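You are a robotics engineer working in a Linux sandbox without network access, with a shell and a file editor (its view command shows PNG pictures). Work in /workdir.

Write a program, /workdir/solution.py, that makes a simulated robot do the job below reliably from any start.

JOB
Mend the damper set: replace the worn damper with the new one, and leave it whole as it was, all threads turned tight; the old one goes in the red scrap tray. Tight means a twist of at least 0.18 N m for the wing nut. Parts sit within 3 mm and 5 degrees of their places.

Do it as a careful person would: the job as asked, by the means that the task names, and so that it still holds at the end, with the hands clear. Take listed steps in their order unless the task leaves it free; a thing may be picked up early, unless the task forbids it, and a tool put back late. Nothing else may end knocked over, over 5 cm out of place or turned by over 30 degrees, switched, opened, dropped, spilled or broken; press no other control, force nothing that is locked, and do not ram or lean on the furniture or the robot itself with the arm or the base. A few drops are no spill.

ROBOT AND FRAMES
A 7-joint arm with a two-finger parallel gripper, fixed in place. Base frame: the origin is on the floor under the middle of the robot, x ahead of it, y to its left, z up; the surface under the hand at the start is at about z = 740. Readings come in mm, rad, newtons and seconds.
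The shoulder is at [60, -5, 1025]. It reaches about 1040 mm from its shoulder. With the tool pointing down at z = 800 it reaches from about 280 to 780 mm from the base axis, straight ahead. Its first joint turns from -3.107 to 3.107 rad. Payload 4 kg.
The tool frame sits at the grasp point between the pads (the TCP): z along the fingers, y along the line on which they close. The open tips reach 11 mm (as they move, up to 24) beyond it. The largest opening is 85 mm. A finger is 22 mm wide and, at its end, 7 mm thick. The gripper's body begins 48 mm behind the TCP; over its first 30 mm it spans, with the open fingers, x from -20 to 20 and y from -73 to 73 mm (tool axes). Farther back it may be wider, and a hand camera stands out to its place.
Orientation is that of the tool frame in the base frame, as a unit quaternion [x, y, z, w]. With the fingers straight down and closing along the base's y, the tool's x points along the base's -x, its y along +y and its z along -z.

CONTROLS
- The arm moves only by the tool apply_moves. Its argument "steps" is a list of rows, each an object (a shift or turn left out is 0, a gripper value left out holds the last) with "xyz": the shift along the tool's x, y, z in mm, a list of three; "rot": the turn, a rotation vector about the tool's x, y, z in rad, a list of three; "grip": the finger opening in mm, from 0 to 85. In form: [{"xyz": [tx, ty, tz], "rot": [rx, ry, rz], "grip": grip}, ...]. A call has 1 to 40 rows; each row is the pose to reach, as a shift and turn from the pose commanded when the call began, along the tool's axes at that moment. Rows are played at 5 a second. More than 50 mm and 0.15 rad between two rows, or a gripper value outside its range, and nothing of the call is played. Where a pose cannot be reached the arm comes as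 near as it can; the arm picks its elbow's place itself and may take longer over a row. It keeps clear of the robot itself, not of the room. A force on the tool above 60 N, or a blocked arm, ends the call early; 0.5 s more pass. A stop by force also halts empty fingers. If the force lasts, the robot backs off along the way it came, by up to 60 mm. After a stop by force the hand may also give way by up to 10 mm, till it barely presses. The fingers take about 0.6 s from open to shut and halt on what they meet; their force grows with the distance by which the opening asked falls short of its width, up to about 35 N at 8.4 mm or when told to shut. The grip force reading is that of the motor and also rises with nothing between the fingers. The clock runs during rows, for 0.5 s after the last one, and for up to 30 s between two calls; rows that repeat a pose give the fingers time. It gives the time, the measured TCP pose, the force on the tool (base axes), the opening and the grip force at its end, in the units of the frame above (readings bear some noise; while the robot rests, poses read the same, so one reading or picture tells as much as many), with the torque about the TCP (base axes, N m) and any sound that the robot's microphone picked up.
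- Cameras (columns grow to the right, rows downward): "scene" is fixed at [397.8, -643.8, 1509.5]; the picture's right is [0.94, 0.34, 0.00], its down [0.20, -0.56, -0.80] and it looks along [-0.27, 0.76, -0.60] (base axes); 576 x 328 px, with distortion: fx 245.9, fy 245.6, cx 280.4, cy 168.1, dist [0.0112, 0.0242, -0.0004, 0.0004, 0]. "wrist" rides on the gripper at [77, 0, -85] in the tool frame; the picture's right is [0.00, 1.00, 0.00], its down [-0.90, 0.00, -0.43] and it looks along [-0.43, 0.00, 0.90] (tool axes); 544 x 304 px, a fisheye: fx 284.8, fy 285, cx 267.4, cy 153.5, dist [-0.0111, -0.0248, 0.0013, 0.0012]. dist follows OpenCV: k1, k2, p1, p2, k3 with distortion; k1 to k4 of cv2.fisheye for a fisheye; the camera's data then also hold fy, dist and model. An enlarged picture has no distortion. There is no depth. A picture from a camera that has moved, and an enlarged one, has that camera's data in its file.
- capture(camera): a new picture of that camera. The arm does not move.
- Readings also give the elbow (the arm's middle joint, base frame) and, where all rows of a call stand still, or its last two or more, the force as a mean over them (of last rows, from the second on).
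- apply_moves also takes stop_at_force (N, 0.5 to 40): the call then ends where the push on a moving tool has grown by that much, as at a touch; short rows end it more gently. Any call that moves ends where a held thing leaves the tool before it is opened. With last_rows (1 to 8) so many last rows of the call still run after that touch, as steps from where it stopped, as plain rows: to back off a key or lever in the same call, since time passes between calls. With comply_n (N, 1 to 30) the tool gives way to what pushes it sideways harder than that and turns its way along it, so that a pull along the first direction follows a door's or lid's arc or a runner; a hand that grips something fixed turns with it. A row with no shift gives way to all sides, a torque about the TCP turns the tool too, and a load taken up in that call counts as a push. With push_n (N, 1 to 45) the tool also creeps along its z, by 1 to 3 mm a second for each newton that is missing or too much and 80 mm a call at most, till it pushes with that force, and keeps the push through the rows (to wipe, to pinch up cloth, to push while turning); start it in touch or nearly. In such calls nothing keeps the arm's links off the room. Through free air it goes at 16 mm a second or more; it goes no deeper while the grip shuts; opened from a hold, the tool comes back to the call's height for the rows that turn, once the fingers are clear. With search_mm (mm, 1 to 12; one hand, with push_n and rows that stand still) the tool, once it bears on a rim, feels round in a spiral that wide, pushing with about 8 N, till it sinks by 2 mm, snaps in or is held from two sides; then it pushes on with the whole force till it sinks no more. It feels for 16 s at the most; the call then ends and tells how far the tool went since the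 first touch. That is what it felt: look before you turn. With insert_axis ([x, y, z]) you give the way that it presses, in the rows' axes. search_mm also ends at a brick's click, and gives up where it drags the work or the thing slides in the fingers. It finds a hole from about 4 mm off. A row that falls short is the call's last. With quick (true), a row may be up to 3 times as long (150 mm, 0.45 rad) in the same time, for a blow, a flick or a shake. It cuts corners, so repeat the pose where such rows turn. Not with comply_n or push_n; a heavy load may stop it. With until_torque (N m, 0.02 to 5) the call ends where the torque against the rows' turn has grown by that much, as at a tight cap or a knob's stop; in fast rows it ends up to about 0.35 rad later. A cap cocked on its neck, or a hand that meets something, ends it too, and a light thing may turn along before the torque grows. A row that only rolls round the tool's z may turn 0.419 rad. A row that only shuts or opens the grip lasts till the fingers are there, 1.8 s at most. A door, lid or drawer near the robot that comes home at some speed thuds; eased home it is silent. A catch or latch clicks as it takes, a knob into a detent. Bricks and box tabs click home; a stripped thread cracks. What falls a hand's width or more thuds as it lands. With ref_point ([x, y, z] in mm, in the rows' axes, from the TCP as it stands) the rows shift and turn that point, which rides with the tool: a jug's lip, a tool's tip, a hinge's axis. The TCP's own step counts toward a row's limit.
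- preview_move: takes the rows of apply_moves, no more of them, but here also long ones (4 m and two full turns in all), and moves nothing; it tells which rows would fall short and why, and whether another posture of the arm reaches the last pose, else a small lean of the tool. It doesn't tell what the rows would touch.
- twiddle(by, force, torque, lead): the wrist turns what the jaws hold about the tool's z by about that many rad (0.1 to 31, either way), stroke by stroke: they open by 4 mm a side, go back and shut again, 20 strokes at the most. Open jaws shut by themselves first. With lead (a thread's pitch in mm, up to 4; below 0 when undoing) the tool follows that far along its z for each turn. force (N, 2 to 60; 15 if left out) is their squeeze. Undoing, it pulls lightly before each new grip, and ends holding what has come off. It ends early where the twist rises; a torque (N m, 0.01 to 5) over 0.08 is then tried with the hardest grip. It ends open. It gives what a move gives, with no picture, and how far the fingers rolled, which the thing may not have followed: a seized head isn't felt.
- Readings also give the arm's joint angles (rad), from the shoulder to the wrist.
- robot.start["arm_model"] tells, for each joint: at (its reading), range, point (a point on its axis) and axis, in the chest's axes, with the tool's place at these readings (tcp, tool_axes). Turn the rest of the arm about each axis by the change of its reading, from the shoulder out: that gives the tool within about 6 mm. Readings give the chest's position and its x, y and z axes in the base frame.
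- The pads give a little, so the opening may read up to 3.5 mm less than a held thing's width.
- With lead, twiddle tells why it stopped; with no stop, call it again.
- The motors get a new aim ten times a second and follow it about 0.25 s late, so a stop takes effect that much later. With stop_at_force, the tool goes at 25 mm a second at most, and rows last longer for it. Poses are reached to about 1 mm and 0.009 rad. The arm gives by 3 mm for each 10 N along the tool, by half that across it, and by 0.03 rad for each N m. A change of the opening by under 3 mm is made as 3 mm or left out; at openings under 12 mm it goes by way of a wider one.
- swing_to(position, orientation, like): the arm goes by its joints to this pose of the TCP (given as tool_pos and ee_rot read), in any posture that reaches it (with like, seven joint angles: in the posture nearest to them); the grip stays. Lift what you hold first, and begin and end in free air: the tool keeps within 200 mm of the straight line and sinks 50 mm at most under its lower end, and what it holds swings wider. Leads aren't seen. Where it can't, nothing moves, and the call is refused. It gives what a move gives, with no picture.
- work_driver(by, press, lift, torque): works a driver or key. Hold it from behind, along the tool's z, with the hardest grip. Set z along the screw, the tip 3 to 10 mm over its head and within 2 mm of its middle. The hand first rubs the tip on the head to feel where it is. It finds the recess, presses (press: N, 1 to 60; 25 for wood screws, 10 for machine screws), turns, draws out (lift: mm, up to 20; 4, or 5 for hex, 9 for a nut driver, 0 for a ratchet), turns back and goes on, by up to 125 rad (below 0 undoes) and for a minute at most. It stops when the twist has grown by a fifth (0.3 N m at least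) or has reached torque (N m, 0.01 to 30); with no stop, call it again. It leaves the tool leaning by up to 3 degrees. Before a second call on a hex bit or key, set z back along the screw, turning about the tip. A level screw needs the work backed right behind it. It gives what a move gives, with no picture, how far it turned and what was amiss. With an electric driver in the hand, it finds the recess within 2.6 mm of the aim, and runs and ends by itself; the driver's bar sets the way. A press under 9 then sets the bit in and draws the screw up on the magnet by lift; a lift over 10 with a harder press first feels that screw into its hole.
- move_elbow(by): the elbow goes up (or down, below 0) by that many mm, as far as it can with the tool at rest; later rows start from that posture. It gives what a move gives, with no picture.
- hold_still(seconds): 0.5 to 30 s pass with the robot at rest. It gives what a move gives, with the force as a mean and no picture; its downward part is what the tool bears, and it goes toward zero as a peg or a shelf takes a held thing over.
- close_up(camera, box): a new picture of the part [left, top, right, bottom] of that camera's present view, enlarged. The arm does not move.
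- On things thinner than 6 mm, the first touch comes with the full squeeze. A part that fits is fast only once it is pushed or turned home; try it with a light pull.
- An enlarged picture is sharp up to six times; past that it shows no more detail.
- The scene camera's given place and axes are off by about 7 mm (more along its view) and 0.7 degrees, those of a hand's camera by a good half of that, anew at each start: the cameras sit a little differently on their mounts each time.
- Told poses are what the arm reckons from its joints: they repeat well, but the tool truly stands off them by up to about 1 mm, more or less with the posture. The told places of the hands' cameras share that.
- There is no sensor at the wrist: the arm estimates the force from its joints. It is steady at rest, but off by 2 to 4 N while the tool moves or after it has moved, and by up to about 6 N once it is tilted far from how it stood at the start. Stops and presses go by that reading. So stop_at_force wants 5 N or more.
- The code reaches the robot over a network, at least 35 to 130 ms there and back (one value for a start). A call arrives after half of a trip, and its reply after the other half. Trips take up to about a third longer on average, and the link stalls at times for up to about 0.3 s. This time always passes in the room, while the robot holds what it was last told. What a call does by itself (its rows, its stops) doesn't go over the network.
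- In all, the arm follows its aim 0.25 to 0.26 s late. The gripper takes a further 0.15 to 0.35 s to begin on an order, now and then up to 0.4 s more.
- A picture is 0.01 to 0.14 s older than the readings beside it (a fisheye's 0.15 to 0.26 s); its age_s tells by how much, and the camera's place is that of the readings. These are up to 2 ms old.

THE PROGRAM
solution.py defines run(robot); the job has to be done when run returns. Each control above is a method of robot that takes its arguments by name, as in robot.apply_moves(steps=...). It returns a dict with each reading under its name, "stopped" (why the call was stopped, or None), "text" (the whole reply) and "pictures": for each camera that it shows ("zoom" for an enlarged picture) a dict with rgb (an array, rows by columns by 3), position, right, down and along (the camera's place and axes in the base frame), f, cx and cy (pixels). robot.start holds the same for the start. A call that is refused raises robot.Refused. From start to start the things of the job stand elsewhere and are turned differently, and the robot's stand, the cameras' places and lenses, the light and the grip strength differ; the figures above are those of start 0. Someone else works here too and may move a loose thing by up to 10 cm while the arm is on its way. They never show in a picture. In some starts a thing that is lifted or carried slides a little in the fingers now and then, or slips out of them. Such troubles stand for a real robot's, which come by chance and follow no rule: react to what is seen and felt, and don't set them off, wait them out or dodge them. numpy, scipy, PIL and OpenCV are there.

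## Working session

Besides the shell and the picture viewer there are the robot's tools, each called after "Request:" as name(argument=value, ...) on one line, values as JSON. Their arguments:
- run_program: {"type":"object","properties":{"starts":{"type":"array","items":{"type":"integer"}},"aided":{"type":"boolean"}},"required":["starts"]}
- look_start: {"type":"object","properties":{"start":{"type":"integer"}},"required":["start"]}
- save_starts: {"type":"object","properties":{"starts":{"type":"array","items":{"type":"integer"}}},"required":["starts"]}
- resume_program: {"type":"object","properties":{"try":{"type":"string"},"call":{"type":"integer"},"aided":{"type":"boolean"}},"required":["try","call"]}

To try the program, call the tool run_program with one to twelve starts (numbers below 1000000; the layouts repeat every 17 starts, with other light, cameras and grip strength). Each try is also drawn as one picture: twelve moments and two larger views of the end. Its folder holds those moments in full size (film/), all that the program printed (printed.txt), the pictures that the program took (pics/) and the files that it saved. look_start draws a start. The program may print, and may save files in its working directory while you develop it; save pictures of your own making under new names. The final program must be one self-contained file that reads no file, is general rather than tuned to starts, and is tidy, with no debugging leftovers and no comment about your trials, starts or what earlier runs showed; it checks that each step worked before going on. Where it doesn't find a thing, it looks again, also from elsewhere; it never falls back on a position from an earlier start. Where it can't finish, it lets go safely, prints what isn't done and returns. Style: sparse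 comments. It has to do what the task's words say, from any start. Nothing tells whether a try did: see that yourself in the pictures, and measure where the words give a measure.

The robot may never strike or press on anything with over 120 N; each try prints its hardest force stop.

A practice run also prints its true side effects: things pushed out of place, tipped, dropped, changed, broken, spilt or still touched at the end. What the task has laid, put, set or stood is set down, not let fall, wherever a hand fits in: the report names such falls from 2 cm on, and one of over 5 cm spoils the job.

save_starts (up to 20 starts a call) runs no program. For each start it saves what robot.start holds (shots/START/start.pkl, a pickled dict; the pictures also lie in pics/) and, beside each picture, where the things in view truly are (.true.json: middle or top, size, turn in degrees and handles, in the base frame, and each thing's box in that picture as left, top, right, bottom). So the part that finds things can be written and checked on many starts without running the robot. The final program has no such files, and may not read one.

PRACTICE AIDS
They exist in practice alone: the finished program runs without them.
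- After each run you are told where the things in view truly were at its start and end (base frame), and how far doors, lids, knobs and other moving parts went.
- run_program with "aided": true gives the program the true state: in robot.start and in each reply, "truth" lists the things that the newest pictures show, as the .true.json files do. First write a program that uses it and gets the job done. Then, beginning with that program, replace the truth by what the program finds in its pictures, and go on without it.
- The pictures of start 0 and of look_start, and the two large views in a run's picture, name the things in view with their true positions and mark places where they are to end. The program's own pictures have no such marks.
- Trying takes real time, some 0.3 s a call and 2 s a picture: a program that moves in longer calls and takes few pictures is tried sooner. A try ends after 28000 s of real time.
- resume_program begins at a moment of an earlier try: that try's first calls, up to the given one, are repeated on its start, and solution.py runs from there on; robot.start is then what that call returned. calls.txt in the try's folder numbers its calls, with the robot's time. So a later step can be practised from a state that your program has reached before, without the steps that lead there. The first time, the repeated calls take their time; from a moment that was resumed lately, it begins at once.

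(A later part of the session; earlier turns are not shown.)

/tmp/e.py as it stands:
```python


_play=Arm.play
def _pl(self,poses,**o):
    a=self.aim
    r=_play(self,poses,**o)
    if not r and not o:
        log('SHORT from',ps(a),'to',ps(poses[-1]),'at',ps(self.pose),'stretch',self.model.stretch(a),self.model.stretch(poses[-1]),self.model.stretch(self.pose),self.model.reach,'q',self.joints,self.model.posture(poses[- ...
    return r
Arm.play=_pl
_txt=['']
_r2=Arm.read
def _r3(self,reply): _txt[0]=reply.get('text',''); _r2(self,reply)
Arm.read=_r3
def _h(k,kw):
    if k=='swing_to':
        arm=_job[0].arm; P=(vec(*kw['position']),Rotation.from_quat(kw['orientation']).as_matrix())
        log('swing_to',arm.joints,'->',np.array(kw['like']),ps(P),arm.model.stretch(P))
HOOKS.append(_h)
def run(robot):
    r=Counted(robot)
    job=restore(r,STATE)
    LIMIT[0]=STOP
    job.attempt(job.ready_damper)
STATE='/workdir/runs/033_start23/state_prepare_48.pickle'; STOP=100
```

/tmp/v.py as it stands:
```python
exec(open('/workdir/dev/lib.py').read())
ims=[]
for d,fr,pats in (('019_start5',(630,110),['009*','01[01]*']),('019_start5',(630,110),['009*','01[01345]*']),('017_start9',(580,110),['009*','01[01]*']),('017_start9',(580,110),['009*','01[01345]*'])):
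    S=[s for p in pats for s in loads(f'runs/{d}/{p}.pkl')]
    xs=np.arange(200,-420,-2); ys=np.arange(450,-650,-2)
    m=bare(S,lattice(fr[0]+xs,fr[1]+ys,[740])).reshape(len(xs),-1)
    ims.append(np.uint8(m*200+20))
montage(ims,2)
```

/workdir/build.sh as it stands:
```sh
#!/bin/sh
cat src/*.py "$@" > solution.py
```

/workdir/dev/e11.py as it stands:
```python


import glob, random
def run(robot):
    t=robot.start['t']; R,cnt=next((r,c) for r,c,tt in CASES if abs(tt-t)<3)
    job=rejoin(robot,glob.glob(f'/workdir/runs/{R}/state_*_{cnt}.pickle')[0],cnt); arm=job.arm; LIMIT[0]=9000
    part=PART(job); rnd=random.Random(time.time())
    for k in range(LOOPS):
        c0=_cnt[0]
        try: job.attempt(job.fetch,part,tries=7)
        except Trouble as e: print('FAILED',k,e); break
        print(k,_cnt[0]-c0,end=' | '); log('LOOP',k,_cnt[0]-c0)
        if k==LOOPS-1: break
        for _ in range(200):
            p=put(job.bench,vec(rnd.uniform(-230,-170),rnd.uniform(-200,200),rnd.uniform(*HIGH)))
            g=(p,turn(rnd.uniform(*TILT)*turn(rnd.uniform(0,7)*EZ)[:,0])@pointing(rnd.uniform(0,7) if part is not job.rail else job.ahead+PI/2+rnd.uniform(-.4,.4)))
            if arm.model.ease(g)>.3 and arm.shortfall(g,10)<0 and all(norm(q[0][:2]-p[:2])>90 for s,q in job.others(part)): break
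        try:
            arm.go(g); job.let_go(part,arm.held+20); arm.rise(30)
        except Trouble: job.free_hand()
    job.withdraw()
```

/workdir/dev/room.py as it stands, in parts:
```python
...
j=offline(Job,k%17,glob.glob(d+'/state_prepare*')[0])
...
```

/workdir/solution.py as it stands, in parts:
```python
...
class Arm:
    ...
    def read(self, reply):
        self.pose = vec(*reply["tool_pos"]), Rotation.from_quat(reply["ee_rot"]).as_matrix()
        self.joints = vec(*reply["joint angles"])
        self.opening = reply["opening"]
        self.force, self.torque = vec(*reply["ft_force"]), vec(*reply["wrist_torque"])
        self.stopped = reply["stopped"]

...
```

```bash
cd /workdir && cat src/i_hands.py
```

```text
# ---------------------------------------------------------------- taking and laying down

class Handling(Bench):
    """Finds the loose parts, picks them up, turns them over and lays them down."""

    def inspect(self, part, pose, more=()):
        radius = part.shape.radius
        return self.look_round(put(pose, part.shape.middle), 25 + 0.9 * radius, 165 + radius, more)

    def glance(self, part):
        shots = self.inspect(part, part.pose)
        pose, score = best_fit(shots, part.shape, [part.pose], (3, 3, 1, 0.02, 0.02, 0.1), 5, [self.model])
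        return (pose, shots) if score > 0.55 else None

    def spy_felts(self, part):
        """Finds the new damper on the table by its white felts."""
        for place in self.search(FELT_LOOK, 0.52, part.pose):
            shots = self.look_round(place[0], 62, 230)
            score, felts, shot = max(((*scan(shot, FELT_LOOK, place[0], 25)[0], shot) for shot in shots), key=lambda seen: seen[0])
            if score > 0.35:
                pose, score = best_fit(shots, DAMPER, damper_guesses(shot, felts), (4, 4, 3, 0.15, 0.15, 0.15), 5, [self.bulk])
                if score > 0.45:
                    self.view(felts[0], 260)
                    return pose, shots + [self.arm.snap()]
        return None

    def locate(self, part):
        """Finds a part that may lie anywhere and any way up, by what has changed since the bench was first seen."""
        gone = [(other.shape, other.first) for other in self.parts if other.first]
        shots, last = self.survey(), put(part.pose or self.frame, part.shape.middle)
        views = [(new, changes(old, new, gone, self.others(part))) for old, new in zip(self.before, shots)]
        blocker = set_shape(self.slots, self.rail_on, False), self.frame
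        sense = partial(presence, views, blocker)
        with suppress(Trouble):
            self.find_tray()
        for centre in (*lumps(part.shape, sense, self.bench, last), last):
            guesses, merit = likely_poses(part.shape, sense, centre)
            if merit > 0.3:
                close = self.inspect(part, guesses[0], [0])
                pose, score = any_fit(close, part.shape, guesses, [blocker, *self.others(part)])
                if score > 0.53:
                    return pose, close + shots
        return None

    def find(self, part):
        """Looks for a part where it was left and all over the bench. Returns pictures of its surroundings."""
        ways = [self.spy_felts if part is self.new else self.glance, self.locate]
        for way in ways[::-1] if part.astray else ways:
            found = way(part)
            if found:
                self.note(part, part.orient(*found))
                return found[1]
        raise Trouble(f"the {part.name} is nowhere to be seen")

    def reach_for(self, part, grasp, opening):
        """Takes a last look at the part from just over it, then brings the open fingers round it."""
        arm = self.arm
        arm.grip(opening)
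        arm.go(arm.lifted(grasp, grasp[0][2] + 25))
        shot = arm.snap(put(part.pose, part.shape.corners))
        others = [(set_shape(self.slots, False), self.frame)] if part.shape is DAMPER else []
        pose, score = fit([shot], part.shape, part.pose, (2, 2, 0.3, 0.01, 0.01, 0.06), (4, 2.5, 1.5, 1, 0.6), others)
        if score < 0.35:
            raise Trouble(f"the {part.name} is not where it was")
        shift = turn(rotvec(pose[1] @ part.pose[1].T) * EZ)
        grasp = (grasp[0] - part.pose[0]) @ shift.T + vec(*pose[0][:2], part.pose[0][2]), shift @ grasp[1]
        part.pose = pose
        arm.line((vec(*grasp[0][:2], arm.aim[0][2]), grasp[1]))
        if arm.lower(grasp, 4.0) > 2:
            arm.barred.append(grasp)
            raise Trouble(f"the fingers do not get round the {part.name}")
        arm.settle(grasp, 0.4, 2)
        if part.shape is NUT and pose[1][2, 2] < 0.9:  # a low wing is caught only with the fingertips right down
            arm.lower(raised(grasp, -5), 1.0)

    def close_on(self, part, width):
        arm = self.arm
        arm.grip(0)
        arm.rest()
        if not max(width - 3.6, 0.8) < arm.opening < 1.03 * width + 2:
            arm.barred.append(arm.aim)
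            arm.grip(width + PLAY)
            raise Trouble(f"the fingers miss the {part.name}")
        return arm.opening

    def hold(self, part, width):
        self.holding, self.arm.held, part.astray = part, width, False
        self.set_grip(part, chain(inverse(self.arm.pose), part.pose))

    def set_grip(self, part, grip):
        part.grip, self.arm.load = grip, put(grip, part.shape.corners)

    def take(self, part, grasp, width=None):
        self.reach_for(part, grasp, width + PLAY if width else part.opening)
        self.hold(part, self.close_on(part, width or part.width))

    def best_grasp(self, part, askews, shots):
        best = np.inf, None
        for cost, grasp, width in sorted(part.grasps(askews), key=lambda option: option[0]):
            if cost < best[0] and part.lets_in(grasp, width + PLAY):
                best = cheapest([best, (cost + self.burden(part, grasp, width + PLAY, shots), (grasp, width))])
        return best

    def best_shove(self, part, shots):
        """The way for the shut fingers that pushes a part toward more room, as (cost, (start, end))."""
        points, middle, options = put(part.pose, part.shape.points), put(part.pose, part.shape.middle), []
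        across, angles = unit(np.cross(middle - self.arm.model.shoulder, EZ)), np.arange(12) * PI / 6
        axes = [(lean, turn(lean * across) @ pointing(yaw)) for lean, yaw in lattice([0, 0.25, -0.25], angles)]

        def tool(tip, R, opening=0):
            return tip - tip_reach(opening) * R[:, 2], R

        for angle, length in lattice(angles, [20, 45]):
            way = turn(angle * EZ)[:, 0]
            cramp = np.mean([min(self.burden(part, tool(middle + length * way, R, part.opening), part.opening, shots), 20)
                             for _, R in axes])
            for depth in (5, 9, 13) if cramp < 19 else ():
                top = points[points[:, 2] > points[:, 2].max() - depth]
                tip = vec(*top.mean(0)[:2], top[:, 2].min()) + (((top - top.mean(0)) @ way).min() - 15) * way
                for lean, R in axes:
                    ends = tool(tip, R), tool(tip + (length + 8) * way, R)
                    options.append((cramp + max(self.burden(part, end, 0, shots) for end in ends) + abs(lean) + 20 / depth, ends))
        return cheapest(options)

    def shove(self, part, start, end):
        arm, part.astray = self.arm, True
        arm.grip(0)
        arm.go(arm.lifted(start, start[0][2] + 25))
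        arm.line(raised(start, 15))
        if arm.lower(start, 3.0) > 3 or not arm.line(end, 3.0, stop_at_force=9):
            arm.barred.append(start)
        arm.rise(30)

    def pick_up(self, part, shots):
        """Takes a part however it lies. In a tight place the grasp may be askew, or the part is first pushed clear."""
        for shoves in range(4):
            cost, way = self.best_grasp(part, lattice([0], part.leans, [0]), shots)
            if cost > RASH - 5:
                cost, way = cheapest([(cost, way), self.best_grasp(part, ASKEW, shots)])
            misses = sum(norm(p - part.pose[0]) < 50 for p, _ in self.arm.barred)
            push = self.best_shove(part, shots) if cost > RASH - 5 and shoves < 3 else (np.inf, None)
            if push[0] >= cost + 10 * misses:
                break
            self.shove(part, *push[1])
            shots = self.find(part)
        if not way:
            raise Trouble(f"there is no room to take the {part.name}")
        self.take(part, *way)
        self.arm.rise(35)

    def look_in_hand(self, part, shot=None):
        """Measures how the part lies in the fingers, where it may have slid or turned; False if it cannot be seen."""
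        arm = self.arm
        shots = [(shot or arm.snap(put(arm.pose, arm.load))).from_tool()]
        grip, score = fit(shots, part.shape, part.grip, (0.6, 0.6, 0.4, 0.015, 0.015, 0.015), (2, 1.2, 0.8, 0.5, 0.5))
        if score < 0.7:
            pivot = vec(0, 0, tip_reach(arm.opening) - 8)
            moves = np.vstack([lattice([-5, 0, 5], [0], [0, 5], [0], [-0.36, -0.18, -0.06, 0, 0.06, 0.18, 0.36], [0]),
                               np.outer([-0.45, -0.3, -0.15, 0.15, 0.3, 0.45], np.eye(6)[5])])
            slides = [chain(swivel((move[:3], np.eye(3)), pivot, move[3:]), part.grip) for move in moves]
            slid, better = best_fit(shots, part.shape, slides, (4, 1.2, 4, 0.07, 0.15, 0.07), 4)
            if better > score + 0.05:
                grip, score = slid, better
        if score > 0.35:
            self.set_grip(part, grip)
        return score > 0.35

    def way_to_lay(self, part, place, shots=()):
        """The pose in which to lay the held part: the best way up that there is room for, and easy to take again."""
        arm = self.arm
        for _, axes, hang in part.ways_up(part.grip, arm.held, 8):
            stages, options = [stage for stage in part.stages if stage[0][2] @ axes[2] > 0.78], []
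            for yaw in self.yaws(part):
                pose = raised(resting(part.shape, turn(yaw * EZ) @ axes, place), hang)
                tool = chain(pose, inverse(part.grip))
                cost = self.burden(part, raised(tool, 2), arm.held + PLAY, shots)
                cost += sum(self.next_burden(part, stage, yaw, place) for stage in stages)
                options.append((cost + 0.03 * abs(arm.model.twist(tool) - arm.model.twist(arm.aim)), pose))
            cost, pose = cheapest(options)
            if cost < RASH:
                return pose
        raise Trouble(f"the {part.name} cannot be laid down as it is held")

    def lay(self, part, place, shots=()):
        """Sets the held part down at a place, by touch, and lets go."""
        arm = self.arm
        self.look_in_hand(part)
        pose = self.way_to_lay(part, place, shots)
        arm.go(raised(chain(pose, inverse(part.grip)), 26), 30 if norm(arm.pose[0] - place) < 100 else TALL)
        self.look_in_hand(part)
        goal = chain(pose, inverse(part.grip))
        arm.line(raised(goal, 24))
        if arm.lower(raised(goal, -6), 1.5) > 13:
            arm.barred.append(goal)
            raise Trouble(f"something is in the way of the {part.name}")
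        arm.rest()
        arm.aim = raised(arm.pose, 0.3)
        self.let_go(part, arm.held + PLAY)
        self.note(part, pose)
        arm.line(chain(arm.aim, (-14 * EZ, np.eye(3))), 5.0)
        arm.rise(20)

    def let_go(self, part, opening):
        """Opens the fingers; where the part then is has yet to be seen."""
        part.pose, part.grip, part.astray, self.holding = chain(self.arm.pose, part.grip), None, True, None
        self.arm.grip(opening)

    def put_down(self, part):
        spot, part.spot = part.spot, None
        spot = self.free_spot(part) if spot is None else spot
        self.lay(part, spot)
        part.spot = spot

    def lay_ready(self, part):
        """Turns a part over, a regrasp at a time, till it lies right for its use. Returns the grasp for that."""
        for turns in range(7):
            shots = self.find(part)
            for grasp in part.ready_grasps():
                if self.burden(part, grasp, part.opening, shots) < (0.8 if turns < 3 else 3):
                    return grasp
            if part.spot is None or norm((part.spot - put(part.pose, part.shape.middle))[:2]) > 50 or turns > 3:
                part.spot = self.free_spot(part)
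            self.pick_up(part, shots)
            self.put_down(part)
        raise Trouble(f"the {part.name} does not come to lie right")

    def fetch(self, part):
        self.take(part, self.lay_ready(part))
        part.spot = None
        self.arm.rise(30)

    def park(self, part):
        self.fetch(part)
        self.put_down(part)

    def free_hand(self):
        part = self.holding
        if part and self.arm.held:
            self.put_down(part)
        elif part:
            self.let_go(part, 15)

    def attempt(self, step, *args, tries=7):
        """Does a step, and begins it again with an empty hand where something went amiss."""
        for _ in range(tries):
            try:
                self.free_hand()
                return step(*args)
            except (Trouble, self.arm.robot.Refused) as trouble:
                last = Trouble(trouble)
        raise last

    def withdraw(self):
        """Sets down whatever is still held, and takes the hand up out of the way."""
        arm = self.arm
        with suppress(Trouble):
            self.attempt(lambda: None, tries=2)
        with suppress(Trouble, arm.robot.Refused):
            if self.holding:
                arm.lower((arm.aim[0] * [1, 1, 0] + TABLE * EZ, arm.aim[1]), 4.0)
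                self.let_go(self.holding, arm.opening + PLAY)
            arm.rise(max(arm.shortfall(arm.aim, 200), 0))
```

```bash
cd /workdir && cat src/j_job.py
```

```text
# ---------------------------------------------------------------- wing nuts

TIGHT = 0.45  # N m; well over the twist asked for, since the reading is rough


class NutWork(Handling):
    def stud(self, i, height=STUD_TOP):
        return chain(self.frame, (vec(0, (2 * i - 1) * STUD_Y, height), np.eye(3)))

    def see_nut(self, i):
        """The pose of the nut on a stud, or None where there is none."""
        seat = self.stud(i, RAIL_TOP)
        shots = self.look_round(seat[0] + 8 * EZ, 24, 170)
        guesses = [(seat[0] + lift * EZ, turn(yaw * EZ)) for lift, yaw in lattice([0, 4], np.arange(12) * PI / 12)]
        pose, score = best_fit(shots, NUT, guesses, (1, 1, 2.5, 0.01, 0.01, 0.15), 3)
        return pose if score > 0.45 else None

    def reach_nut(self, nut, seat, twist):
        """Brings the open fingers round a nut on its stud, with the hand as near to that twist as may be."""
        self.note(nut, seat)
        nut.astray = True
        grasps = [nut_grasp(seat, flip) for flip in (0, PI)]
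        self.reach_for(nut, min(grasps, key=lambda grasp: abs(self.arm.model.twist(grasp) - twist)), nut.opening)

    def is_threaded(self):
        """Tries the nut in the fingers with a light pull."""
        arm, before = self.arm, self.arm.pose[0][2]
        home = arm.aim
        arm.line(raised(home, before - home[0][2] + 3), 1.5)
        fast = arm.pose[0][2] - before < 1.5
        if fast:
            arm.line(home)
        return fast

    def beside(self, i):
        """A place next to a stud, so that a nut need not be carried over the strings."""
        stud = put(inverse(self.bench), self.stud(i)[0])
        place = put(self.bench, vec(-50, 1.5 * stud[1], STUD_TOP + NUT_GRIP + 10))
        return place, pointing(heading(place - self.arm.model.shoulder) + PI / 2)

    def unscrew(self, nut):
        """Turns a nut up in half turns till it comes away; the fingers are open round it."""
        arm = self.arm
        for _ in range(24):
            width = self.close_on(nut, nut.width)
            angle = PI / 2 - arm.model.twist(arm.aim)
            arm.spin(angle, THREAD_PITCH * angle / (2 * PI))
            if not self.is_threaded():
                nut.pose = chain(arm.pose, (NUT_GRIP * EZ, pointing(0)))
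                return self.hold(nut, width)
            arm.grip(nut.opening)
            arm.spin(-PI)
        raise Trouble("a wing nut does not come off")

    def nut_off(self, i):
        nut, seat = self.nuts[i], self.see_nut(i)
        nut.near = put(inverse(self.bench), self.beside(i)[0]) * EY - 190 * EX
        if seat:
            nut.pose = seat
            nut.spot = self.free_spot(nut)
            self.reach_nut(nut, seat, -1.0)
            self.unscrew(nut)
            self.arm.rise(12)
            self.arm.go(self.beside(i))
            self.put_down(nut)
        elif not nut.pose:
            raise Trouble("a wing nut cannot be made out")
        elif nut.astray:
            with suppress(Trouble):  # it may be easier to get at once the rail has been moved
                self.attempt(self.park, nut, tries=3)

    def start_nut(self, i):
        """Sets the held nut on its stud and gives it its first half turn."""
        arm, nut, stud = self.arm, self.nuts[i], self.stud(i)
        R = pointing(arm.model.bearing(stud) + PI / 2)
        aside = stud[0] + NUT_GRIP * EZ - 20 * R[:, 0], R
        arm.go(arm.lifted(aside, aside[0][2] + 10))
        shot = arm.snap(np.vstack([put(arm.pose, arm.load), square(stud[0], 10)]))
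        if not self.look_in_hand(nut, shot) or norm(nut.grip[1][:2, 2]) > 0.07 or norm(nut.grip[0][:2]) > 1.5:
            raise Trouble("a wing nut has shifted in the fingers")
        stud, score = fit([shot], STUD, stud, (1.5, 1.5, 0.2, 0.003, 0.003, 0.003), (3, 2, 1, 0.6, 0.4),
                          [(NUT, chain(arm.pose, nut.grip))])
        if score < 0.35:
            raise Trouble("a stud cannot be made out")
        goal = stud[0] - R @ nut.grip[0], R
        arm.line(raised(goal, 4), 5.0)
        arm.settle(raised(goal, 4), 0.2)
        arm.lower(raised(goal, -3), 1.0)
        arm.aim = vec(*goal[0][:2], arm.pose[0][2] - 0.5), R
        arm.spin(-PI, -THREAD_PITCH / 2, 0.3, until_torque=TIGHT)
        if not self.is_threaded():
            arm.rise(12)
            raise Trouble("a wing nut does not catch its thread")
        self.let_go(nut, nut.opening)
        arm.rise(1.5)

    def screw_down(self, nut):
        """Turns a started nut down in half turns till it is tight; the fingers are open round it."""
        arm = self.arm
        for _ in range(20):
            if arm.model.twist(arm.aim) < -0.8:
                arm.spin(PI)
            self.close_on(nut, nut.width)
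            angle = -PI / 2 - arm.model.twist(arm.aim)
            arm.spin(angle, THREAD_PITCH * angle / (2 * PI), 0.3, until_torque=TIGHT)
            seated = arm.stopped
            if seated:
                arm.spin(-0.16, step=0.08)
            twist = arm.torque[2]
            arm.grip(nut.opening)
            if seated and twist - arm.torque[2] > TIGHT:
                return
        raise Trouble("a wing nut does not come tight")

    def nut_on(self, i):
        arm, nut = self.arm, self.nuts[i]
        seat = nut.astray and self.see_nut(i)
        if seat:
            self.reach_nut(nut, seat, 1.0)
        else:
            self.fetch(nut)
            arm.go(self.beside(i))
            self.start_nut(i)
        self.screw_down(nut)
        arm.rise(20)
        seat = self.see_nut(i)
        if not seat or seat[0][2] > self.stud(i, RAIL_TOP)[0][2] + 2:
            raise Trouble("a wing nut is not down on the rail")
        self.note(nut, seat)


# ---------------------------------------------------------------- the job

class Job(NutWork):
    def prepare(self):
        self.find_set()
        self.slot = self.worn_slot(self.calibrate())
        self.before = self.survey()
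        self.draw_plan(self.before)
        self.rail.side = 1 if (self.frame[0] - self.arm.model.shoulder) @ self.frame[1][:, 1] > 0 else -1

    def worn_slot(self, shots):
        """The worn damper's head is paler and redder than the others."""
        looks = []
        for slot in SLOTS:
            seen = []
            for shot in shots:
                points = put(slot, lattice([-18, -14, 14, 18], [-3, 0, 3], [10]))
                points = put(self.frame, points[~self.model[0].hides(put(inverse(self.frame), shot.eye), points, -0.5)])
                seen += list(lookup(shot.logs, shot.project(points[shot.sees(points)])) @ [2, 0, 1])
            looks.append(np.median(seen))
        if np.diff(np.sort(looks))[-1] < 0.3:
            raise Trouble("no damper looks worn")
        return int(np.argmax(looks))

    def ready_damper(self):
        """Lays the new damper ready before the set is opened, and keeps the room that the hand will need."""
        hand = put(self.lay_ready(self.new), hand_points(round(self.new.opening)))
        self.reserved = hand[hand[:, 2] < TABLE + 90]

    def rail_seated(self):
        seat = raised(self.frame, RAIL_SEAT)
        shots = self.inspect(self.rail, seat)
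        pose, score = best_fit(shots, RAIL, [seat], (1.5, 1.5, 2, 0.02, 0.03, 0.02), 4)
        pose = self.rail.orient(pose, shots)
        return score > 0.5 and norm(put(pose, RAIL.corners) - put(seat, RAIL.corners)).max() < 3

    def rail_off(self):
        rail = self.rail
        if self.rail_on or rail.astray and self.rail_seated():
            self.note(rail, raised(self.frame, RAIL_SEAT))
            rail.spot = self.free_spot(rail)
            self.take(rail, rail.ready_grasps()[0])
            self.rail_on = False
            self.arm.rise(32, 4.0)
            self.put_down(rail)
        elif rail.astray:
            self.park(rail)

    def see_in_slot(self):
        """The pose of the damper in the worn one's slot, or None where only wood and strings show there."""
        seat = chain(self.frame, SLOTS[self.slot])
        shots = self.look_round(seat[0] + 5 * EZ, 50, 170)
        pose, score = best_fit(shots, DAMPER, [raised(seat, z) for z in range(0, 31, 6)], (2, 2, 4, 0.05, 0.05, 0.05), 4,
                               [self.model])
        head = put(pose, lattice(np.arange(-24, 25, 4), [-3, 0, 3], [6]))
        return pose if score > 0.5 and np.mean([shot.colour("gold", head) for shot in shots]) < 0.17 else None

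    def clear_of_strings(self, tool):
        tips = put(chain(inverse(self.frame), tool), hand_points(54))
        return raised(tool, max(0, STRING_TOP + 1 - tips[:, 2].min()))

    def draw_out(self, part, pose):
        self.note(part, pose)
        part.astray = True
        self.take(part, self.clear_of_strings(end_grasp(pose, -0.6, depth=5)))
        self.arm.rise(74, 5.0)

    def in_tray(self, pose):
        return (abs(put(chain(inverse(self.tray), pose), DAMPER.corners)) < [64, 74, 60]).all()

    def worn_out(self):
        worn = self.worn
        self.slots = tuple(i for i in self.slots if i != self.slot)
        shot, pose = self.find_tray(), self.see_in_slot()
        if pose:
            self.draw_out(worn, pose)
        elif not worn.pose:
            raise Trouble("the worn damper cannot be made out")
        else:
            shots = self.find(worn)
            try:
                self.pick_up(worn, shots)
            except Trouble:
                if self.holding or not self.in_tray(worn.pose):
                    raise
        if self.holding:
            self.lay(worn, self.tray[0] + TRAY_FLOOR * EZ, [shot])
        if self.find_tray().colour("red", put(worn.pose, DAMPER.body[:100])).mean() > 0.6 or not self.in_tray(worn.pose):
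            worn.astray = True
            self.find(worn)
            if not self.in_tray(worn.pose):
                raise Trouble("the worn damper is not in the tray")

    def aim_at(self, part, seat, height, points):
        """Brings the held part over its seat in the set, by a picture that shows both. Returns the seat."""
        arm = self.arm
        shot = arm.snap(put(self.frame, points))
        if not self.look_in_hand(part, shot):
            raise Trouble(f"the {part.name} cannot be made out in the fingers")
        frame, score = fit([shot], *self.model, (1.5, 1.5, 0.5, 0.002, 0.002, 0.008), (2.5, 1.5, 1, 0.7, 0.5),
                           [(part.shape, chain(arm.pose, part.grip))])
        if score < 0.3:
            raise Trouble("the set is not where it was")
        seat = chain(frame, seat)
        goal = chain(raised(seat, height), inverse(part.grip))
        arm.line(arm.lifted(goal, arm.aim[0][2]), 5.0)
        arm.line(goal, 5.0)
        arm.settle(goal)
        return seat

    def insert(self):
        """Feeds the held damper's wire into its bushing and lets go."""
        arm, new, slot = self.arm, self.new, SLOTS[self.slot]
        self.look_in_hand(new)
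        arm.go(chain(raised(chain(self.frame, slot), 76), inverse(new.grip)))
        for x, y in ((0, 0), (0, 0), (0, 2.5), (0, -2.5), (2, 0), (-2, 0)):
            seat = self.aim_at(new, (slot[0] + [x, y, 0], slot[1]), 36, put(slot, lattice([-40, 40], [-14, 0], [-30, 88])))
            if arm.lower(self.clear_of_strings(chain(seat, inverse(new.grip))), 1.5) < 10:
                self.let_go(new, new.opening)
                return arm.rise(40)
            arm.rise(45)
        raise Trouble("the new damper's wire does not find its bushing")

    def seated(self, pose):
        p, R = chain(inverse(chain(self.frame, SLOTS[self.slot])), pose)
        return norm(p) < 2.5 and norm(rotvec(R)) < 0.075

    def new_in(self):
        new = self.new
        pose = new.astray and self.see_in_slot()
        if not (pose and self.seated(pose)):
            if pose:
                self.draw_out(new, pose)
            else:
                self.fetch(new)
            self.reserved = self.reserved[:0]
            self.insert()
            pose = self.see_in_slot()
            if not (pose and self.seated(pose)):
                raise Trouble("the new damper does not sit in its place")
        new.pose, self.slots = None, tuple(range(len(SLOTS)))

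    def rail_back(self):
        arm, rail, seat = self.arm, self.rail, (RAIL_SEAT * EZ, np.eye(3))
        if not (rail.astray and self.rail_seated()):
            self.fetch(rail)
            self.look_in_hand(rail)
            arm.go(chain(raised(chain(self.frame, seat), 30), inverse(rail.grip)))
            for _ in range(2):
                place = self.aim_at(rail, seat, 22, lattice([-70, 70], [-125, 125], [100]))
            if arm.lower(chain(raised(place, -2), inverse(rail.grip)), 1.5) > 4:
                raise Trouble("the rail does not go over its studs")
            self.let_go(rail, rail.opening)
            arm.rise(35)
            if not self.rail_seated():
                raise Trouble("the rail does not sit in its place")
        rail.pose, self.rail_on = None, True


def run(robot):
    job = Job(robot)
    steps = [("finding the damper set", job.prepare), ("laying the new damper ready", job.ready_damper),
             ("taking off the first wing nut", job.nut_off, 0), ("taking off the second wing nut", job.nut_off, 1),
             ("taking off the rail", job.rail_off), ("putting the worn damper in the tray", job.worn_out),
             ("putting in the new damper", job.new_in), ("putting back the rail", job.rail_back),
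             ("tightening the first wing nut", job.nut_on, 0), ("tightening the second wing nut", job.nut_on, 1)]
    for done, (_, step, *args) in enumerate(steps):
        try:
            job.attempt(step, *args)
        except Trouble as trouble:
            print(f"Stopped, since {trouble}. Not done: {', '.join(name for name, *_ in steps[done:])}.")
            break
    else:
        print("The damper set is mended.")
    job.withdraw()
```

```bash
cd /workdir && cat dev/e11.py > /tmp/e.py && cat >> /tmp/e.py <<'EOF'
CASES=[('033_start20',290,478.1),('033_start32',292,461.1),('033_start22',282,454.0)]; PART=lambda j:j.nuts[0]; LOOPS=8; HIGH=(80,120); TILT=(0.7,1.1)
EOF
./build.sh dev/dbg.py /tmp/e.py && python3 -c "import ast;ast.parse(open('solution.py').read())" && ls runs | tail -20 && ls runs/033_start20/state* && sed -n 285,295p runs/033_start20/calls.txt; cat dev/show.sh dev/sum.sh; df -h /workdir
```

```text
033_start29
033_start30
033_start32
034_start30
035_start30
036_start23
037_start34
037_start35
037_start36
037_start37
037_start38
037_start39
038_start35
039_start37
040_start36
041_start35
042_start37
043_start36
044_start35
045_start36
runs/033_start20/state_new_in_553.pickle
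runs/033_start20/state_nut_off0_290.pickle
runs/033_start20/state_nut_off1_407.pickle
runs/033_start20/state_nut_on0_728.pickle
runs/033_start20/state_nut_on1_835.pickle
runs/033_start20/state_prepare_53.pickle
runs/033_start20/state_rail_back_606.pickle
runs/033_start20/state_rail_off_443.pickle
runs/033_start20/state_ready_damper_169.pickle
runs/033_start20/state_worn_out_499.pickle
285 472.6 s apply_moves
286 473.5 s apply_moves
287 474.6 s hold_still
288 475.7 s apply_moves
289 476.9 s apply_moves
290 478.1 s apply_moves
291 479.3 s apply_moves
292 481.1 s apply_moves
293 482.5 s apply_moves
294 485.3 s apply_moves
295 486.4 s hold_still
#!/bin/sh
# usage: show.sh run [from-call] : condensed log
awk -v f=${2:-0} '{n=substr($1,2)+0; if(n>=f) print}' /workdir/runs/$1/log.txt | grep -v ' scan\| spin\| shut\|STOP play<line<lower' | sed 's/ F \[[^]]*\] T \[[^]]*\]//; s/<attempt//; s/<run//; s/  */ /g' | cut -c1-${3:-200}
#!/bin/sh
# usage: sum.sh NNN : troubles and tightening per run
for d in /workdir/runs/$1_start*; do echo "== $(basename $d) $(tail -1 $d/log.txt | cut -c1-40)"; grep 'TROUBLE\|SOUND\|left the' $d/log.txt | sed 's/; the commanded.*//; s/stopped in //' | cut -c1-150 | head -${2:-8};  grep -A1 'spin -0.16' $d/log.txt | grep -o 'T \[[^]]*\]\|opened.*' | awk '{printf "%s ",$NF}'; grep 'TRUE slot new' $d/log.txt | tail -1 | cut -d' ' -f8-; done
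Filesystem      Size  Used Avail Use% Mounted on
/dev/vda        252G   11G   71G  13% /
```

Request:
resume_program(try="033_start20", call=290, aided=true)

```text
start 20: the program ran to its end; ended at 3382 s after 1668 calls; force stops 0; side effects: none; picture: runs/046_start20/film.png
truly, at the start (base frame, mm): damper middle [680.0, 232.0, 802.0], turned -90.0 degrees; damper middle [680.0, 203.0, 802.0], turned -90.0 degrees; damper middle [680.0, 174.0, 802.0], turned -90.0 degrees; new damper middle [565.0, -73.0, 751.0], turned -44.0 degrees; damper middle [680.0, 116.0, 802.0], turned -90.0 degrees; damper middle [680.0, 87.0, 802.0], turned -90.0 degrees; damper rail middle [680.0, 160.0, 848.0], turned -90.0 degrees; wing nut middle [680.0, 268.0, 865.0], turned -90.0 degrees; wing nut middle [680.0, 52.0, 865.0], turned -90.0 degrees; worn damper middle [680.0, 145.0, 802.0], turned -90.0 degrees; red scrap tray top [662.0, 395.0, 744.0], turned 85.0 degrees
truly, at the end (base frame, mm): damper middle [680.0, 232.0, 802.0], turned -90.0 degrees; damper middle [680.0, 203.0, 802.0], turned -90.0 degrees; damper middle [680.0, 174.0, 802.0], turned -90.0 degrees; new damper middle [425.0, 259.0, 751.0], turned -51.0 degrees; damper middle [680.0, 116.0, 802.0], turned -90.0 degrees; damper middle [680.0, 87.0, 802.0], turned -90.0 degrees; damper rail middle [680.0, 160.0, 848.0], turned -90.0 degrees; wing nut middle [680.0, 268.0, 865.0], turned -90.0 degrees; wing nut middle [472.0, -172.0, 749.0], turned 0.0 degrees; worn damper middle [680.0, 145.0, 802.0], turned -90.0 degrees; red scrap tray top [662.0, 395.0, 744.0], turned 85.0 degrees; bass key block middle [662.0, -207.0, 784.0], turned -90.0 degrees; key slip middle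 [690.0, -149.0, 757.0], turned 0.0 degrees; damper stand middle [702.0, -45.0, 766.0], turned -116.0 degrees; natural key middle [740.0, -311.0, 755.0], turned -90.0 degrees; sharp key middle [766.0, -268.0, 759.0], turned -90.0 degrees
0 23 | 1 270 | 2 104 | 3 154 | 4 386 | 5 247 | 6 64 | 7 355 |
```

```bash
cd /workdir && dev/show.sh 046_start20 290 220 | grep -v ' fit \| go \|likely' | grep 'LOOP\|TROUBLE\|found\|hold\|way \|SHOVE\|spot\|STOP\|LOCATED' | cut -c1-160 | head -150
```

```text
[301 493s] found wing nut [499.6 9.2 740.7] up[-0.01 -0.01 1. ] hd68
[312 510s] hold take<fetch wing nut 14.0 tool z [ 0. -0. -1.]
[313 511s] LOOP 0 23
[370 597s] LOCATED wing nut [506.8 233.2 750.9] up[-0. 0.85 -0.52] hd-171
[370 597s] found wing nut [506.8 233.2 750.9] up[-0. 0.85 -0.52] hd-171
[374 617s] spot wing nut [ 471. -171. 740.] [-210. -330. 0.]
[390 643s] hold take<pick_up<lay_ready wing nut 31.6 tool z [ 0.12 -0.78 -0.61]
[393 645s] way wing nut [ 465.7 -174.3 743.4] up[0. 0.48 0.88] hd124 tool z [ 0.52 0.36 -0.77]
[516 886s] LOCATED wing nut None
[516 886s] TROUBLE find<lay_ready<fetch the wing nut is nowhere to be seen
[516 886s] TROUBLE attempt the wing nut is nowhere to be seen
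[575 990s] LOCATED wing nut [ 463.7 -175.9 740.3] up[ 0.01 -0. 1. ] hd-55
[575 990s] found wing nut [ 463.7 -175.9 740.3] up[ 0.01 -0. 1. ] hd-55
[587 1017s] hold take<fetch wing nut 14.0 tool z [-0. 0. -1.]
[588 1018s] LOOP 1 270
[644 1107s] LOCATED wing nut [523. 81. 740.3] up[-0. 0.01 1. ] hd119
[644 1107s] found wing nut [523. 81. 740.3] up[-0. 0.01 1. ] hd119
[647 1127s] spot wing nut [ 471. -171. 740.] [-210. -330. 0.]
[659 1143s] hold take<pick_up<lay_ready wing nut 32.1 tool z [ 0.01 0.01 -1. ]
[662 1145s] way wing nut [ 470.9 -170.8 740. ] up[0. 0. 1.] hd90 tool z [ 0. 0.03 -1. ]
[685 1181s] found wing nut [ 471.6 -170.9 740.5] up[ 0.01 -0.01 1. ] hd91
[697 1199s] hold take<fetch wing nut 14.0 tool z [ 0. -0. -1.]
[698 1200s] LOOP 2 104
[750 1282s] LOCATED wing nut [471.9 105.7 747.2] up[-0.34 -0.94 -0.01] hd-166
[750 1282s] found wing nut [471.9 105.7 747.2] up[-0.34 -0.94 -0.01] hd-166
[754 1303s] spot wing nut [ 471. -171. 740.] [-210. -330. 0.]
[768 1323s] hold take<pick_up<lay_ready wing nut 31.2 tool z [ 0. -0. -1.]
[771 1325s] way wing nut [ 469.8 -167.4 744.7] up[-0. -0.48 0.88] hd-169 tool z [-0.15 -0.88 -0.45]
[845 1438s] LOCATED wing nut [ 469.1 -166.3 740.3] up[-0.01 0. 1. ] hd11
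[845 1438s] found wing nut [ 469.1 -166.3 740.3] up[-0.01 0. 1. ] hd11
[857 1463s] hold take<fetch wing nut 14.0 tool z [-0.01 0. -1. ]
[858 1464s] LOOP 3 154
[909 1541s] LOCATED wing nut [545.3 111.6 747.4] up[ 0.34 0.94 -0. ] hd48
[909 1541s] found wing nut [545.3 111.6 747.4] up[ 0.34 0.94 -0. ] hd48
[912 1560s] spot wing nut [ 471. -171. 740.] [-210. -330. 0.]
[927 1584s] TROUBLE close_on<take<pick_up<lay_ready the fingers miss the wing nut
[927 1584s] TROUBLE attempt the fingers miss the wing nut
[936 1600s] found wing nut [548.1 108.5 747.2] up[ 0.34 0.94 -0.01] hd51
[939 1610s] spot wing nut [ 471. -171. 740.] [-210. -330. 0.]
[963 1654s] TROUBLE close_on<take<pick_up<lay_ready the fingers miss the wing nut
[963 1654s] TROUBLE attempt the fingers miss the wing nut
[973 1674s] found wing nut [550. 104.5 746.9] up[ 0.35 0.94 -0.01] hd44
[977 1685s] spot wing nut [ 471. -171. 740.] [-210. -330. 0.]
[977 1685s] SHOVE wing nut 20.065717703246015 ('[558.1 70.1 768.9] up[ 0. 0. -1.] hd0', array([ 0., 53., 0.]))
[984 1707s] STOP play<line<shove stopped in row 18: the force on the tool changed by as much as was asked; the commanded pose now lies on the row's line, as far
[1034 1781s] LOCATED wing nut [543.9 137.4 747.6] up[ 0.34 0.94 -0. ] hd55
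[1034 1781s] found wing nut [543.9 137.4 747.6] up[ 0.34 0.94 -0. ] hd55
[1060 1836s] TROUBLE close_on<take<pick_up<lay_ready the fingers miss the wing nut
[1060 1836s] TROUBLE attempt the fingers miss the wing nut
[1071 1858s] found wing nut [548.5 135.1 746.9] up[ 0.34 0.94 -0.03] hd50
[1075 1868s] spot wing nut [ 471. -171. 740.] [-210. -330. 0.]
[1075 1868s] SHOVE wing nut 19.374071453603555 ('[554.9 97.2 764.9] up[ 0. 0. -1.] hd0', array([ 0., 53., 0.]))
[1132 1965s] LOCATED wing nut [552.3 178.1 747.3] up[ 0.34 0.94 -0.01] hd19
[1132 1965s] found wing nut [552.3 178.1 747.3] up[ 0.34 0.94 -0.01] hd19
[1147 1995s] hold take<pick_up<lay_ready wing nut 18.1 tool z [ 0.26 0.1 -0.96]
[1150 1997s] way wing nut [ 461.2 -178.2 746.8] up[0.33 0.94 0. ] hd124 tool z [-0.16 0.23 -0.96]
[1151 1998s] STOP play<line<go stopped in row 4: the held thing left the tool; the commanded pose is now the measured one
[1151 1998s] TROUBLE check_hold<play<line<go a part slipped out of the fingers
[1151 1998s] TROUBLE attempt a part slipped out of the fingers
[1195 2065s] LOCATED wing nut [555.6 205.9 740.6] up[0.01 0. 1. ] hd-126
[1195 2065s] found wing nut [555.6 205.9 740.6] up[0.01 0. 1. ] hd-126
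[1198 2084s] spot wing nut [ 471. -171. 740.] [-210. -330. 0.]
[1209 2100s] hold take<pick_up<lay_ready wing nut 3.2 tool z [ 0.19 -0.04 -0.98]
[1212 2103s] way wing nut [ 470.9 -170.8 740. ] up[0. 0. 1.] hd-112 tool z [ 0.03 0.03 -1. ]
[1236 2143s] found wing nut [ 471.2 -170.5 740.6] up[0. 0.01 1. ] hd-112
[1248 2157s] hold take<fetch wing nut 14.0 tool z [-0. 0. -1.]
[1249 2158s] LOOP 4 386
[1302 2241s] LOCATED wing nut [478.5 56.9 750.9] up[-0. -0.85 -0.53] hd108
[1302 2241s] found wing nut [478.5 56.9 750.9] up[-0. -0.85 -0.53] hd108
[1306 2262s] spot wing nut [ 471. -171. 740.] [-210. -330. 0.]
[1320 2280s] hold take<pick_up<lay_ready wing nut 32.1 tool z [-0.06 -0.02 -1. ]
[1323 2283s] way wing nut [ 470.9 -177.1 753.7] up[ 0. -0.85 -0.52] hd0 tool z [-0.09 -0.03 -1. ]
[1345 2316s] found wing nut [ 471.9 -176.5 751.3] up[-0. -0.85 -0.52] hd0
[1360 2335s] hold take<pick_up<lay_ready wing nut 32.1 tool z [ 0.01 -0.79 -0.61]
[1363 2338s] way wing nut [ 470.9 -171.9 743.2] up[-0. -0.25 0.97] hd0 tool z [-0.01 0.81 -0.59]
[1488 2598s] LOCATED wing nut [ 471.1 -172.7 740.3] up[-0.01 0. 1. ] hd-179
[1488 2598s] found wing nut [ 471.1 -172.7 740.3] up[-0.01 0. 1. ] hd-179
[1501 2634s] hold take<fetch wing nut 14.0 tool z [-0. -0. -1.]
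[1502 2635s] LOOP 5 247
[1566 2736s] LOCATED wing nut [458.8 70. 740.4] up[-0.01 -0. 1. ] hd76
[1566 2736s] found wing nut [458.8 70. 740.4] up[-0.01 -0. 1. ] hd76
[1578 2759s] hold take<fetch wing nut 14.0 tool z [-0. 0. -1.]
[1579 2760s] LOOP 6 64
[1637 2844s] LOCATED wing nut [520.4 -54.2 750.9] up[ 0.01 -0.85 -0.52] hd-120
[1637 2844s] found wing nut [520.4 -54.2 750.9] up[ 0.01 -0.85 -0.52] hd-120
[1641 2864s] spot wing nut [ 471. -171. 740.] [-210. -330. 0.]
[1656 2883s] hold take<pick_up<lay_ready wing nut 32.1 tool z [-0. 0. -1.]
[1659 2886s] way wing nut [ 468.8 -163.3 750.9] up[ 0. -0.85 -0.52] hd-169 tool z [-0.01 0.01 -1. ]
[1681 2918s] found wing nut [ 469.7 -165.2 751. ] up[-0. -0.85 -0.52] hd-170
[1697 2942s] hold take<pick_up<lay_ready wing nut 32.1 tool z [-0.14 0.78 -0.62]
[1700 2945s] way wing nut [ 470.5 -171.9 743.3] up[-0. -0.25 0.97] hd-11 tool z [ 0.13 0.78 -0.61]
[1702 2948s] STOP play<go<lay stopped in row 6: the held thing left the tool; the commanded pose is now the measured one
[1702 2948s] TROUBLE check_hold<play<go<lay a part slipped out of the fingers
[1702 2948s] TROUBLE attempt a part slipped out of the fingers
[1751 3024s] LOCATED wing nut [ 504.5 -227.6 747. ] up[-0.34 0.94 -0.01] hd-60
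[1751 3024s] found wing nut [ 504.5 -227.6 747. ] up[-0.34 0.94 -0.01] hd-60
[1754 3043s] spot wing nut [ 471. -171. 740.] [-210. -330. 0.]
[1769 3066s] hold take<pick_up<lay_ready wing nut 31.2 tool z [ 0. 0. -1.]
[1772 3068s] way wing nut [ 465.7 -174.3 745.5] up[0. 0.48 0.88] hd124 tool z [ 0.5 0.74 -0.45]
[1783 3092s] STOP play<line<go stopped in row 5: the held thing left the tool; the commanded pose is now the measured one
[1783 3092s] TROUBLE check_hold<play<line<go a part slipped out of the fingers
[1783 3092s] TROUBLE attempt a part slipped out of the fingers
[1833 3166s] LOCATED wing nut [ 471.1 -248.9 746.9] up[-0.34 0.94 -0.01] hd25
[1833 3166s] found wing nut [ 471.1 -248.9 746.9] up[-0.34 0.94 -0.01] hd25
[1836 3184s] spot wing nut [ 471. -171. 740.] [-210. -330. 0.]
[1850 3203s] hold take<pick_up<lay_ready wing nut 31.6 tool z [ 0. -0. -1.]
[1853 3205s] way wing nut [ 465.7 -174.3 744.4] up[0. 0.48 0.88] hd124 tool z [ 0.51 0.73 -0.44]
[1926 3322s] LOCATED wing nut [ 464.7 -175.2 740.6] up[-0.02 0. 1. ] hd-56
[1926 3322s] found wing nut [ 464.7 -175.2 740.6] up[-0.02 0. 1. ] hd-56
[1938 3350s] hold take<fetch wing nut 14.0 tool z [ 0. -0. -1.]
[1939 3351s] LOOP 7 355
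[1943 3360s] spot wing nut [ 471. -171. 740.] [-210. -330. 0.]
[1945 3362s] way wing nut [ 470.9 -170.8 740. ] up[0. 0. 1.] hd0 tool z [ 0.01 -0. -1. ]
```

```bash
cd /workdir && dev/show.sh 046_start20 393 200 | awk '{n=substr($1,2)+0; if(n<=590) print}' | head -120
```

```text
[393 645s] fit look_in_hand<lay<put_down NUT [19] 0.95 [ 4.8 0.1 26.4] up[ 0.01 -0.93 -0.37] hd90 d [0.2 0.4 0. ] [ 0. -0.7 -0.1]
[393 645s] way wing nut [ 465.7 -174.3 743.4] up[0. 0.48 0.88] hd124 tool z [ 0.52 0.36 -0.77]
[399 656s] fit look_in_hand<lay<put_down NUT [20] 0.95 [ 4.8 0.1 26.4] up[ 0.01 -0.93 -0.38] hd90 d [-0. -0. -0.] [-0.1 -0.3 -0.1]
[403 664s] lower lay<put_down<lay_ready left 6.6 p [ 455. -181.9 767.5] err [0.3 0.2 0.2] [-0.25 0.45 -0.05] g 31.6 q [-1.07 0.83 -0.24 2.09 -1.24 0.54 -0.46] 
[405 666s] let go wing nut [ 465.3 -174.4 743.9] up[0. 0.48 0.88] hd124
[416 684s] fit best:glance<find<lay_ready NUT [21, 22] 0.16 [ 464.1 -175.3 741.8] up[0. 0.47 0.88] hd126
[441 723s] go view<view<survey p [ 463.8 409.1 1073.4] err [ 0.26 -0.05 1.63] [0.33 0.41 0.43] g 84.8 q [ 0.9 0.45 -0.11 1.27 0.41 1.21 -1.09] 
[453 733s] likely [ 465. -177. 751.] 0.62 [ 464.9 -171.3 750.3] up[-0.88 -0.39 0.27] hd-136
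[465 759s] fit best:any_fit<locate<find NUT [33, 34, 35] 0.22 [ 463.1 -171.7 745.8] up[-0.9 -0.32 0.3 ] hd-122
[465 759s] fit best:any_fit<locate<find NUT [33, 34, 35] 0.24 [ 463.8 -171.7 743.7] up[0.86 0.3 0.41] hd50
[465 759s] likely [ 805. -143. 871.] 0.49 [ 818.7 -152.2 864.9] up[-0.51 0.78 -0.36] hd-29
[475 784s] fit best:any_fit<locate<find NUT [36, 37, 38] 0.17 [ 802.7 -155.1 874.2] up[ 0.6 0.74 -0.31] hd161
[475 784s] fit best:any_fit<locate<find NUT [36, 37, 38] 0.16 [ 802.7 -155.3 877.3] up[ 0.52 0.67 -0.54] hd157
[475 784s] likely [ 813. -167. 859.] 0.49 [ 824.1 -161.7 858. ] up[-0.47 0.85 -0.24] hd-30
[485 808s] fit best:any_fit<locate<find NUT [39, 40, 41] 0.16 [ 809.4 -160.7 872. ] up[ 0.38 0.76 -0.54] hd164
[485 808s] fit best:any_fit<locate<find NUT [39, 40, 41] 0.19 [ 809.9 -160.3 873.3] up[ 0.26 0.8 -0.54] hd168
[485 808s] likely [ 829. -195. 843.] 0.5 [ 841. -205.3 836.4] up[-0.24 0.83 -0.51] hd-3
[495 834s] fit best:any_fit<locate<find NUT [42, 43, 44] 0.17 [ 845.9 -206.8 834.6] up[ 0.53 -0.84 0.09] hd128
[495 834s] fit best:any_fit<locate<find NUT [42, 43, 44] 0.18 [ 845.5 -209.7 840.2] up[ 0.53 -0.5 -0.68] hd137
[495 834s] likely [ 845. -215. 831.] 0.51 [ 850.1 -210.7 831.5] up[-0.43 0.8 -0.43] hd-21
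[505 859s] fit best:any_fit<locate<find NUT [45, 46, 47] 0.18 [ 857.8 -237.1 822.7] up[ 0.75 0.55 -0.35] hd172
[505 859s] fit best:any_fit<locate<find NUT [45, 46, 47] 0.17 [ 860.6 -231.7 823.6] up[ 0.73 -0.09 -0.68] hd163
[505 859s] likely [ 468. -172. 749.] 0.63 [ 464.5 -170.9 750.6] up[-0.89 -0.41 0.21] hd-142
[516 886s] fit best:any_fit<locate<find NUT [48, 49, 50] 0.53 [ 463.8 -175.8 749.9] up[-0.02 -0. -1. ] hd-81
[516 886s] fit best:any_fit<locate<find NUT [48, 49, 50] 0.51 [ 463.8 -175.8 749.8] up[-0.06 0.06 -1. ] hd-80
[516 886s] LOCATED wing nut None
[516 886s] TROUBLE find<lay_ready<fetch the wing nut is nowhere to be seen
[516 886s] TROUBLE attempt the wing nut is nowhere to be seen
[523 906s] fit best:glance<find<lay_ready NUT [51, 52] 0.15 [ 464.1 -175.1 741.3] up[0.01 0.47 0.88] hd125
[562 959s] likely [ 465. -177. 751.] 0.6 [ 465.2 -170.3 751.5] up[-0.89 -0.39 0.26] hd-140
[575 990s] fit best:any_fit<locate<find NUT [63, 64, 65] 0.6 [ 463.1 -175.1 740.7] up[-0.1 -0.01 1. ] hd-56
[575 990s] fit best:any_fit<locate<find NUT [63, 64, 65] 0.73 [ 463.7 -175.9 740.3] up[ 0.01 -0. 1. ] hd-55
[575 990s] fit best:any_fit<locate<find NUT [63, 64, 65] 0.74 [ 463.7 -175.9 740.3] up[ 0.01 -0. 1. ] hd-55
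[575 990s] LOCATED wing nut [ 463.7 -175.9 740.3] up[ 0.01 -0. 1. ] hd-55
[575 990s] found wing nut [ 463.7 -175.9 740.3] up[ 0.01 -0. 1. ] hd-55
[575 990s] TRUE wing nut [680.0, 268.0, 865.0] -90.0 0
[575 990s] TRUE wing nut [464.0, -176.0, 749.0] 125.0 0
[581 1010s] fit reach_for<take<fetch NUT [66] 0.92 [ 463.6 -175.4 740.3] up[ 0.01 -0. 1. ] hd-55 d [-0.1 0.5 0. ] [0. 0.2 0.3]
[583 1013s] lower reach_for<take<fetch left 0.0 p [ 463.9 -175.3 766.7] err [0.3 0.12 0.39] [ 0.26 0.25 -0.35] g 44.8 q [-0.34 0.71 0.11 1.87 -0.14 0.57 -0.42] 
[587 1017s] hold take<fetch wing nut 14.0 tool z [-0. 0. -1.]
[588 1018s] LOOP 1 270
```

```bash
cd /workdir && cat dev/lib.py dev/v.py dev/ed.py
```

```text
import pickle,sys,glob,json,time,os
for f in sorted(glob.glob('/workdir/src/*.py')): exec(compile(open(f).read(),f,'exec'))
np.set_printoptions(suppress=True,precision=2,linewidth=160)
def load(f,mount=None):
    d=pickle.load(open(f,'rb'))
    s=Shot.__new__(Shot); s.__dict__.update(d)
    if mount is not None: s.mount=mount
    s.name=f
    if 'table' not in d: s.table=s.table_colour() if s.lens else load(sorted(glob.glob(os.path.dirname(f)+'/*_ov.pkl'))[0]).table
    return s
def loads(pattern,mount=None): return [load(f,mount) for f in sorted(glob.glob(pattern))]
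def overlay(shot,items,z=1):
    im=cv2.resize(shot.rgb[...,::-1],None,fx=z,fy=z,interpolation=cv2.INTER_CUBIC)
    for shape,pose in items:
        w,l,_=visible_edges(shot,shape,pose,[i for i in items if i[0] is not shape])
        for u in shot.project(put(pose,l)): cv2.circle(im,tuple((((u+.5)*z-.5)*16).round().astype(int)),12,(255,255,0),-1,cv2.LINE_AA,4)
    return im
def montage(ims,cols,out='/workdir/pics/a.png'):
    ims=[i if i.ndim==3 else cv2.cvtColor(i,cv2.COLOR_GRAY2BGR) for i in ims]
    h=max(i.shape[0] for i in ims); w=max(i.shape[1] for i in ims); rows=(len(ims)+cols-1)//cols
    M=np.zeros((rows*h,cols*w,3),np.uint8)
    for k,im in enumerate(ims): M[k//cols*h:k//cols*h+im.shape[0],k%cols*w:k%cols*w+im.shape[1]]=im
    cv2.imwrite(out,M)
def bgr(s): return np.ascontiguousarray(s.rgb[...,::-1])
def truth(d):
    t=json.load(open(d+'/truth.json')); return (vec(*t['S'][:3]),turn(t['S'][3]*EZ)),t['T']
def start_truth(k):
    T={t['name']:t for f in glob.glob(f'/workdir/shots/{k}/pics/*.true.json') for t in json.load(open(f))['things']}
    return T
class FakeRobot:
    def __init__(s,k): s.start=pickle.load(open(f'/workdir/shots/{k}/start.pkl','rb')); s.start.setdefault('stopped',None)
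def offline(k,f):
    robot=FakeRobot(k)
    class U(pickle.Unpickler):
        def persistent_load(s,n): return robot if n=='robot' else globals()[n]
    return U(open(f,'rb')).load()
def shot(run,n): return load(glob.glob(f'/workdir/runs/{run}/{n:03d}_*.pkl')[0])
def fit_of(run,n,name=None): return [f for f in fits('/workdir/runs/'+run) if n in [x[0] for x in f[3]] and name in (None,f[2])]
def fits(d): return pickle.load(open(d+'/fits.pickle','rb'))
exec(open('/workdir/dev/lib.py').read())
run=sys.argv[1]; cols=int(sys.argv[2]); nos=list(map(int,sys.argv[3:]))
F=fits('/workdir/runs/'+run)
ims=[]
for n in nos:
    s=load(glob.glob(f'/workdir/runs/{run}/{n:03d}_*.pkl')[0]); im=bgr(s)
    k=600/max(im.shape[:2]); im=cv2.resize(im,None,fx=k,fy=k,interpolation=cv2.INTER_AREA if k<1 else cv2.INTER_CUBIC)
    cv2.putText(im,str(n),(5,20),0,0.7,(0,255,255),2); ims.append(im)
montage(ims,cols)
def sub(f,a,b,n=1):
    f='/workdir/src/'+f
    s=open(f).read(); assert s.count(a)>=1,(f,a); open(f,'w').write(s.replace(a,b,n))
def between(f,a,b,new):
    f='/workdir/src/'+f
    s=open(f).read(); i=s.index(a); k=s.index(b,i) if b else len(s); open(f,'w').write(s[:i]+new+s[k:])
```

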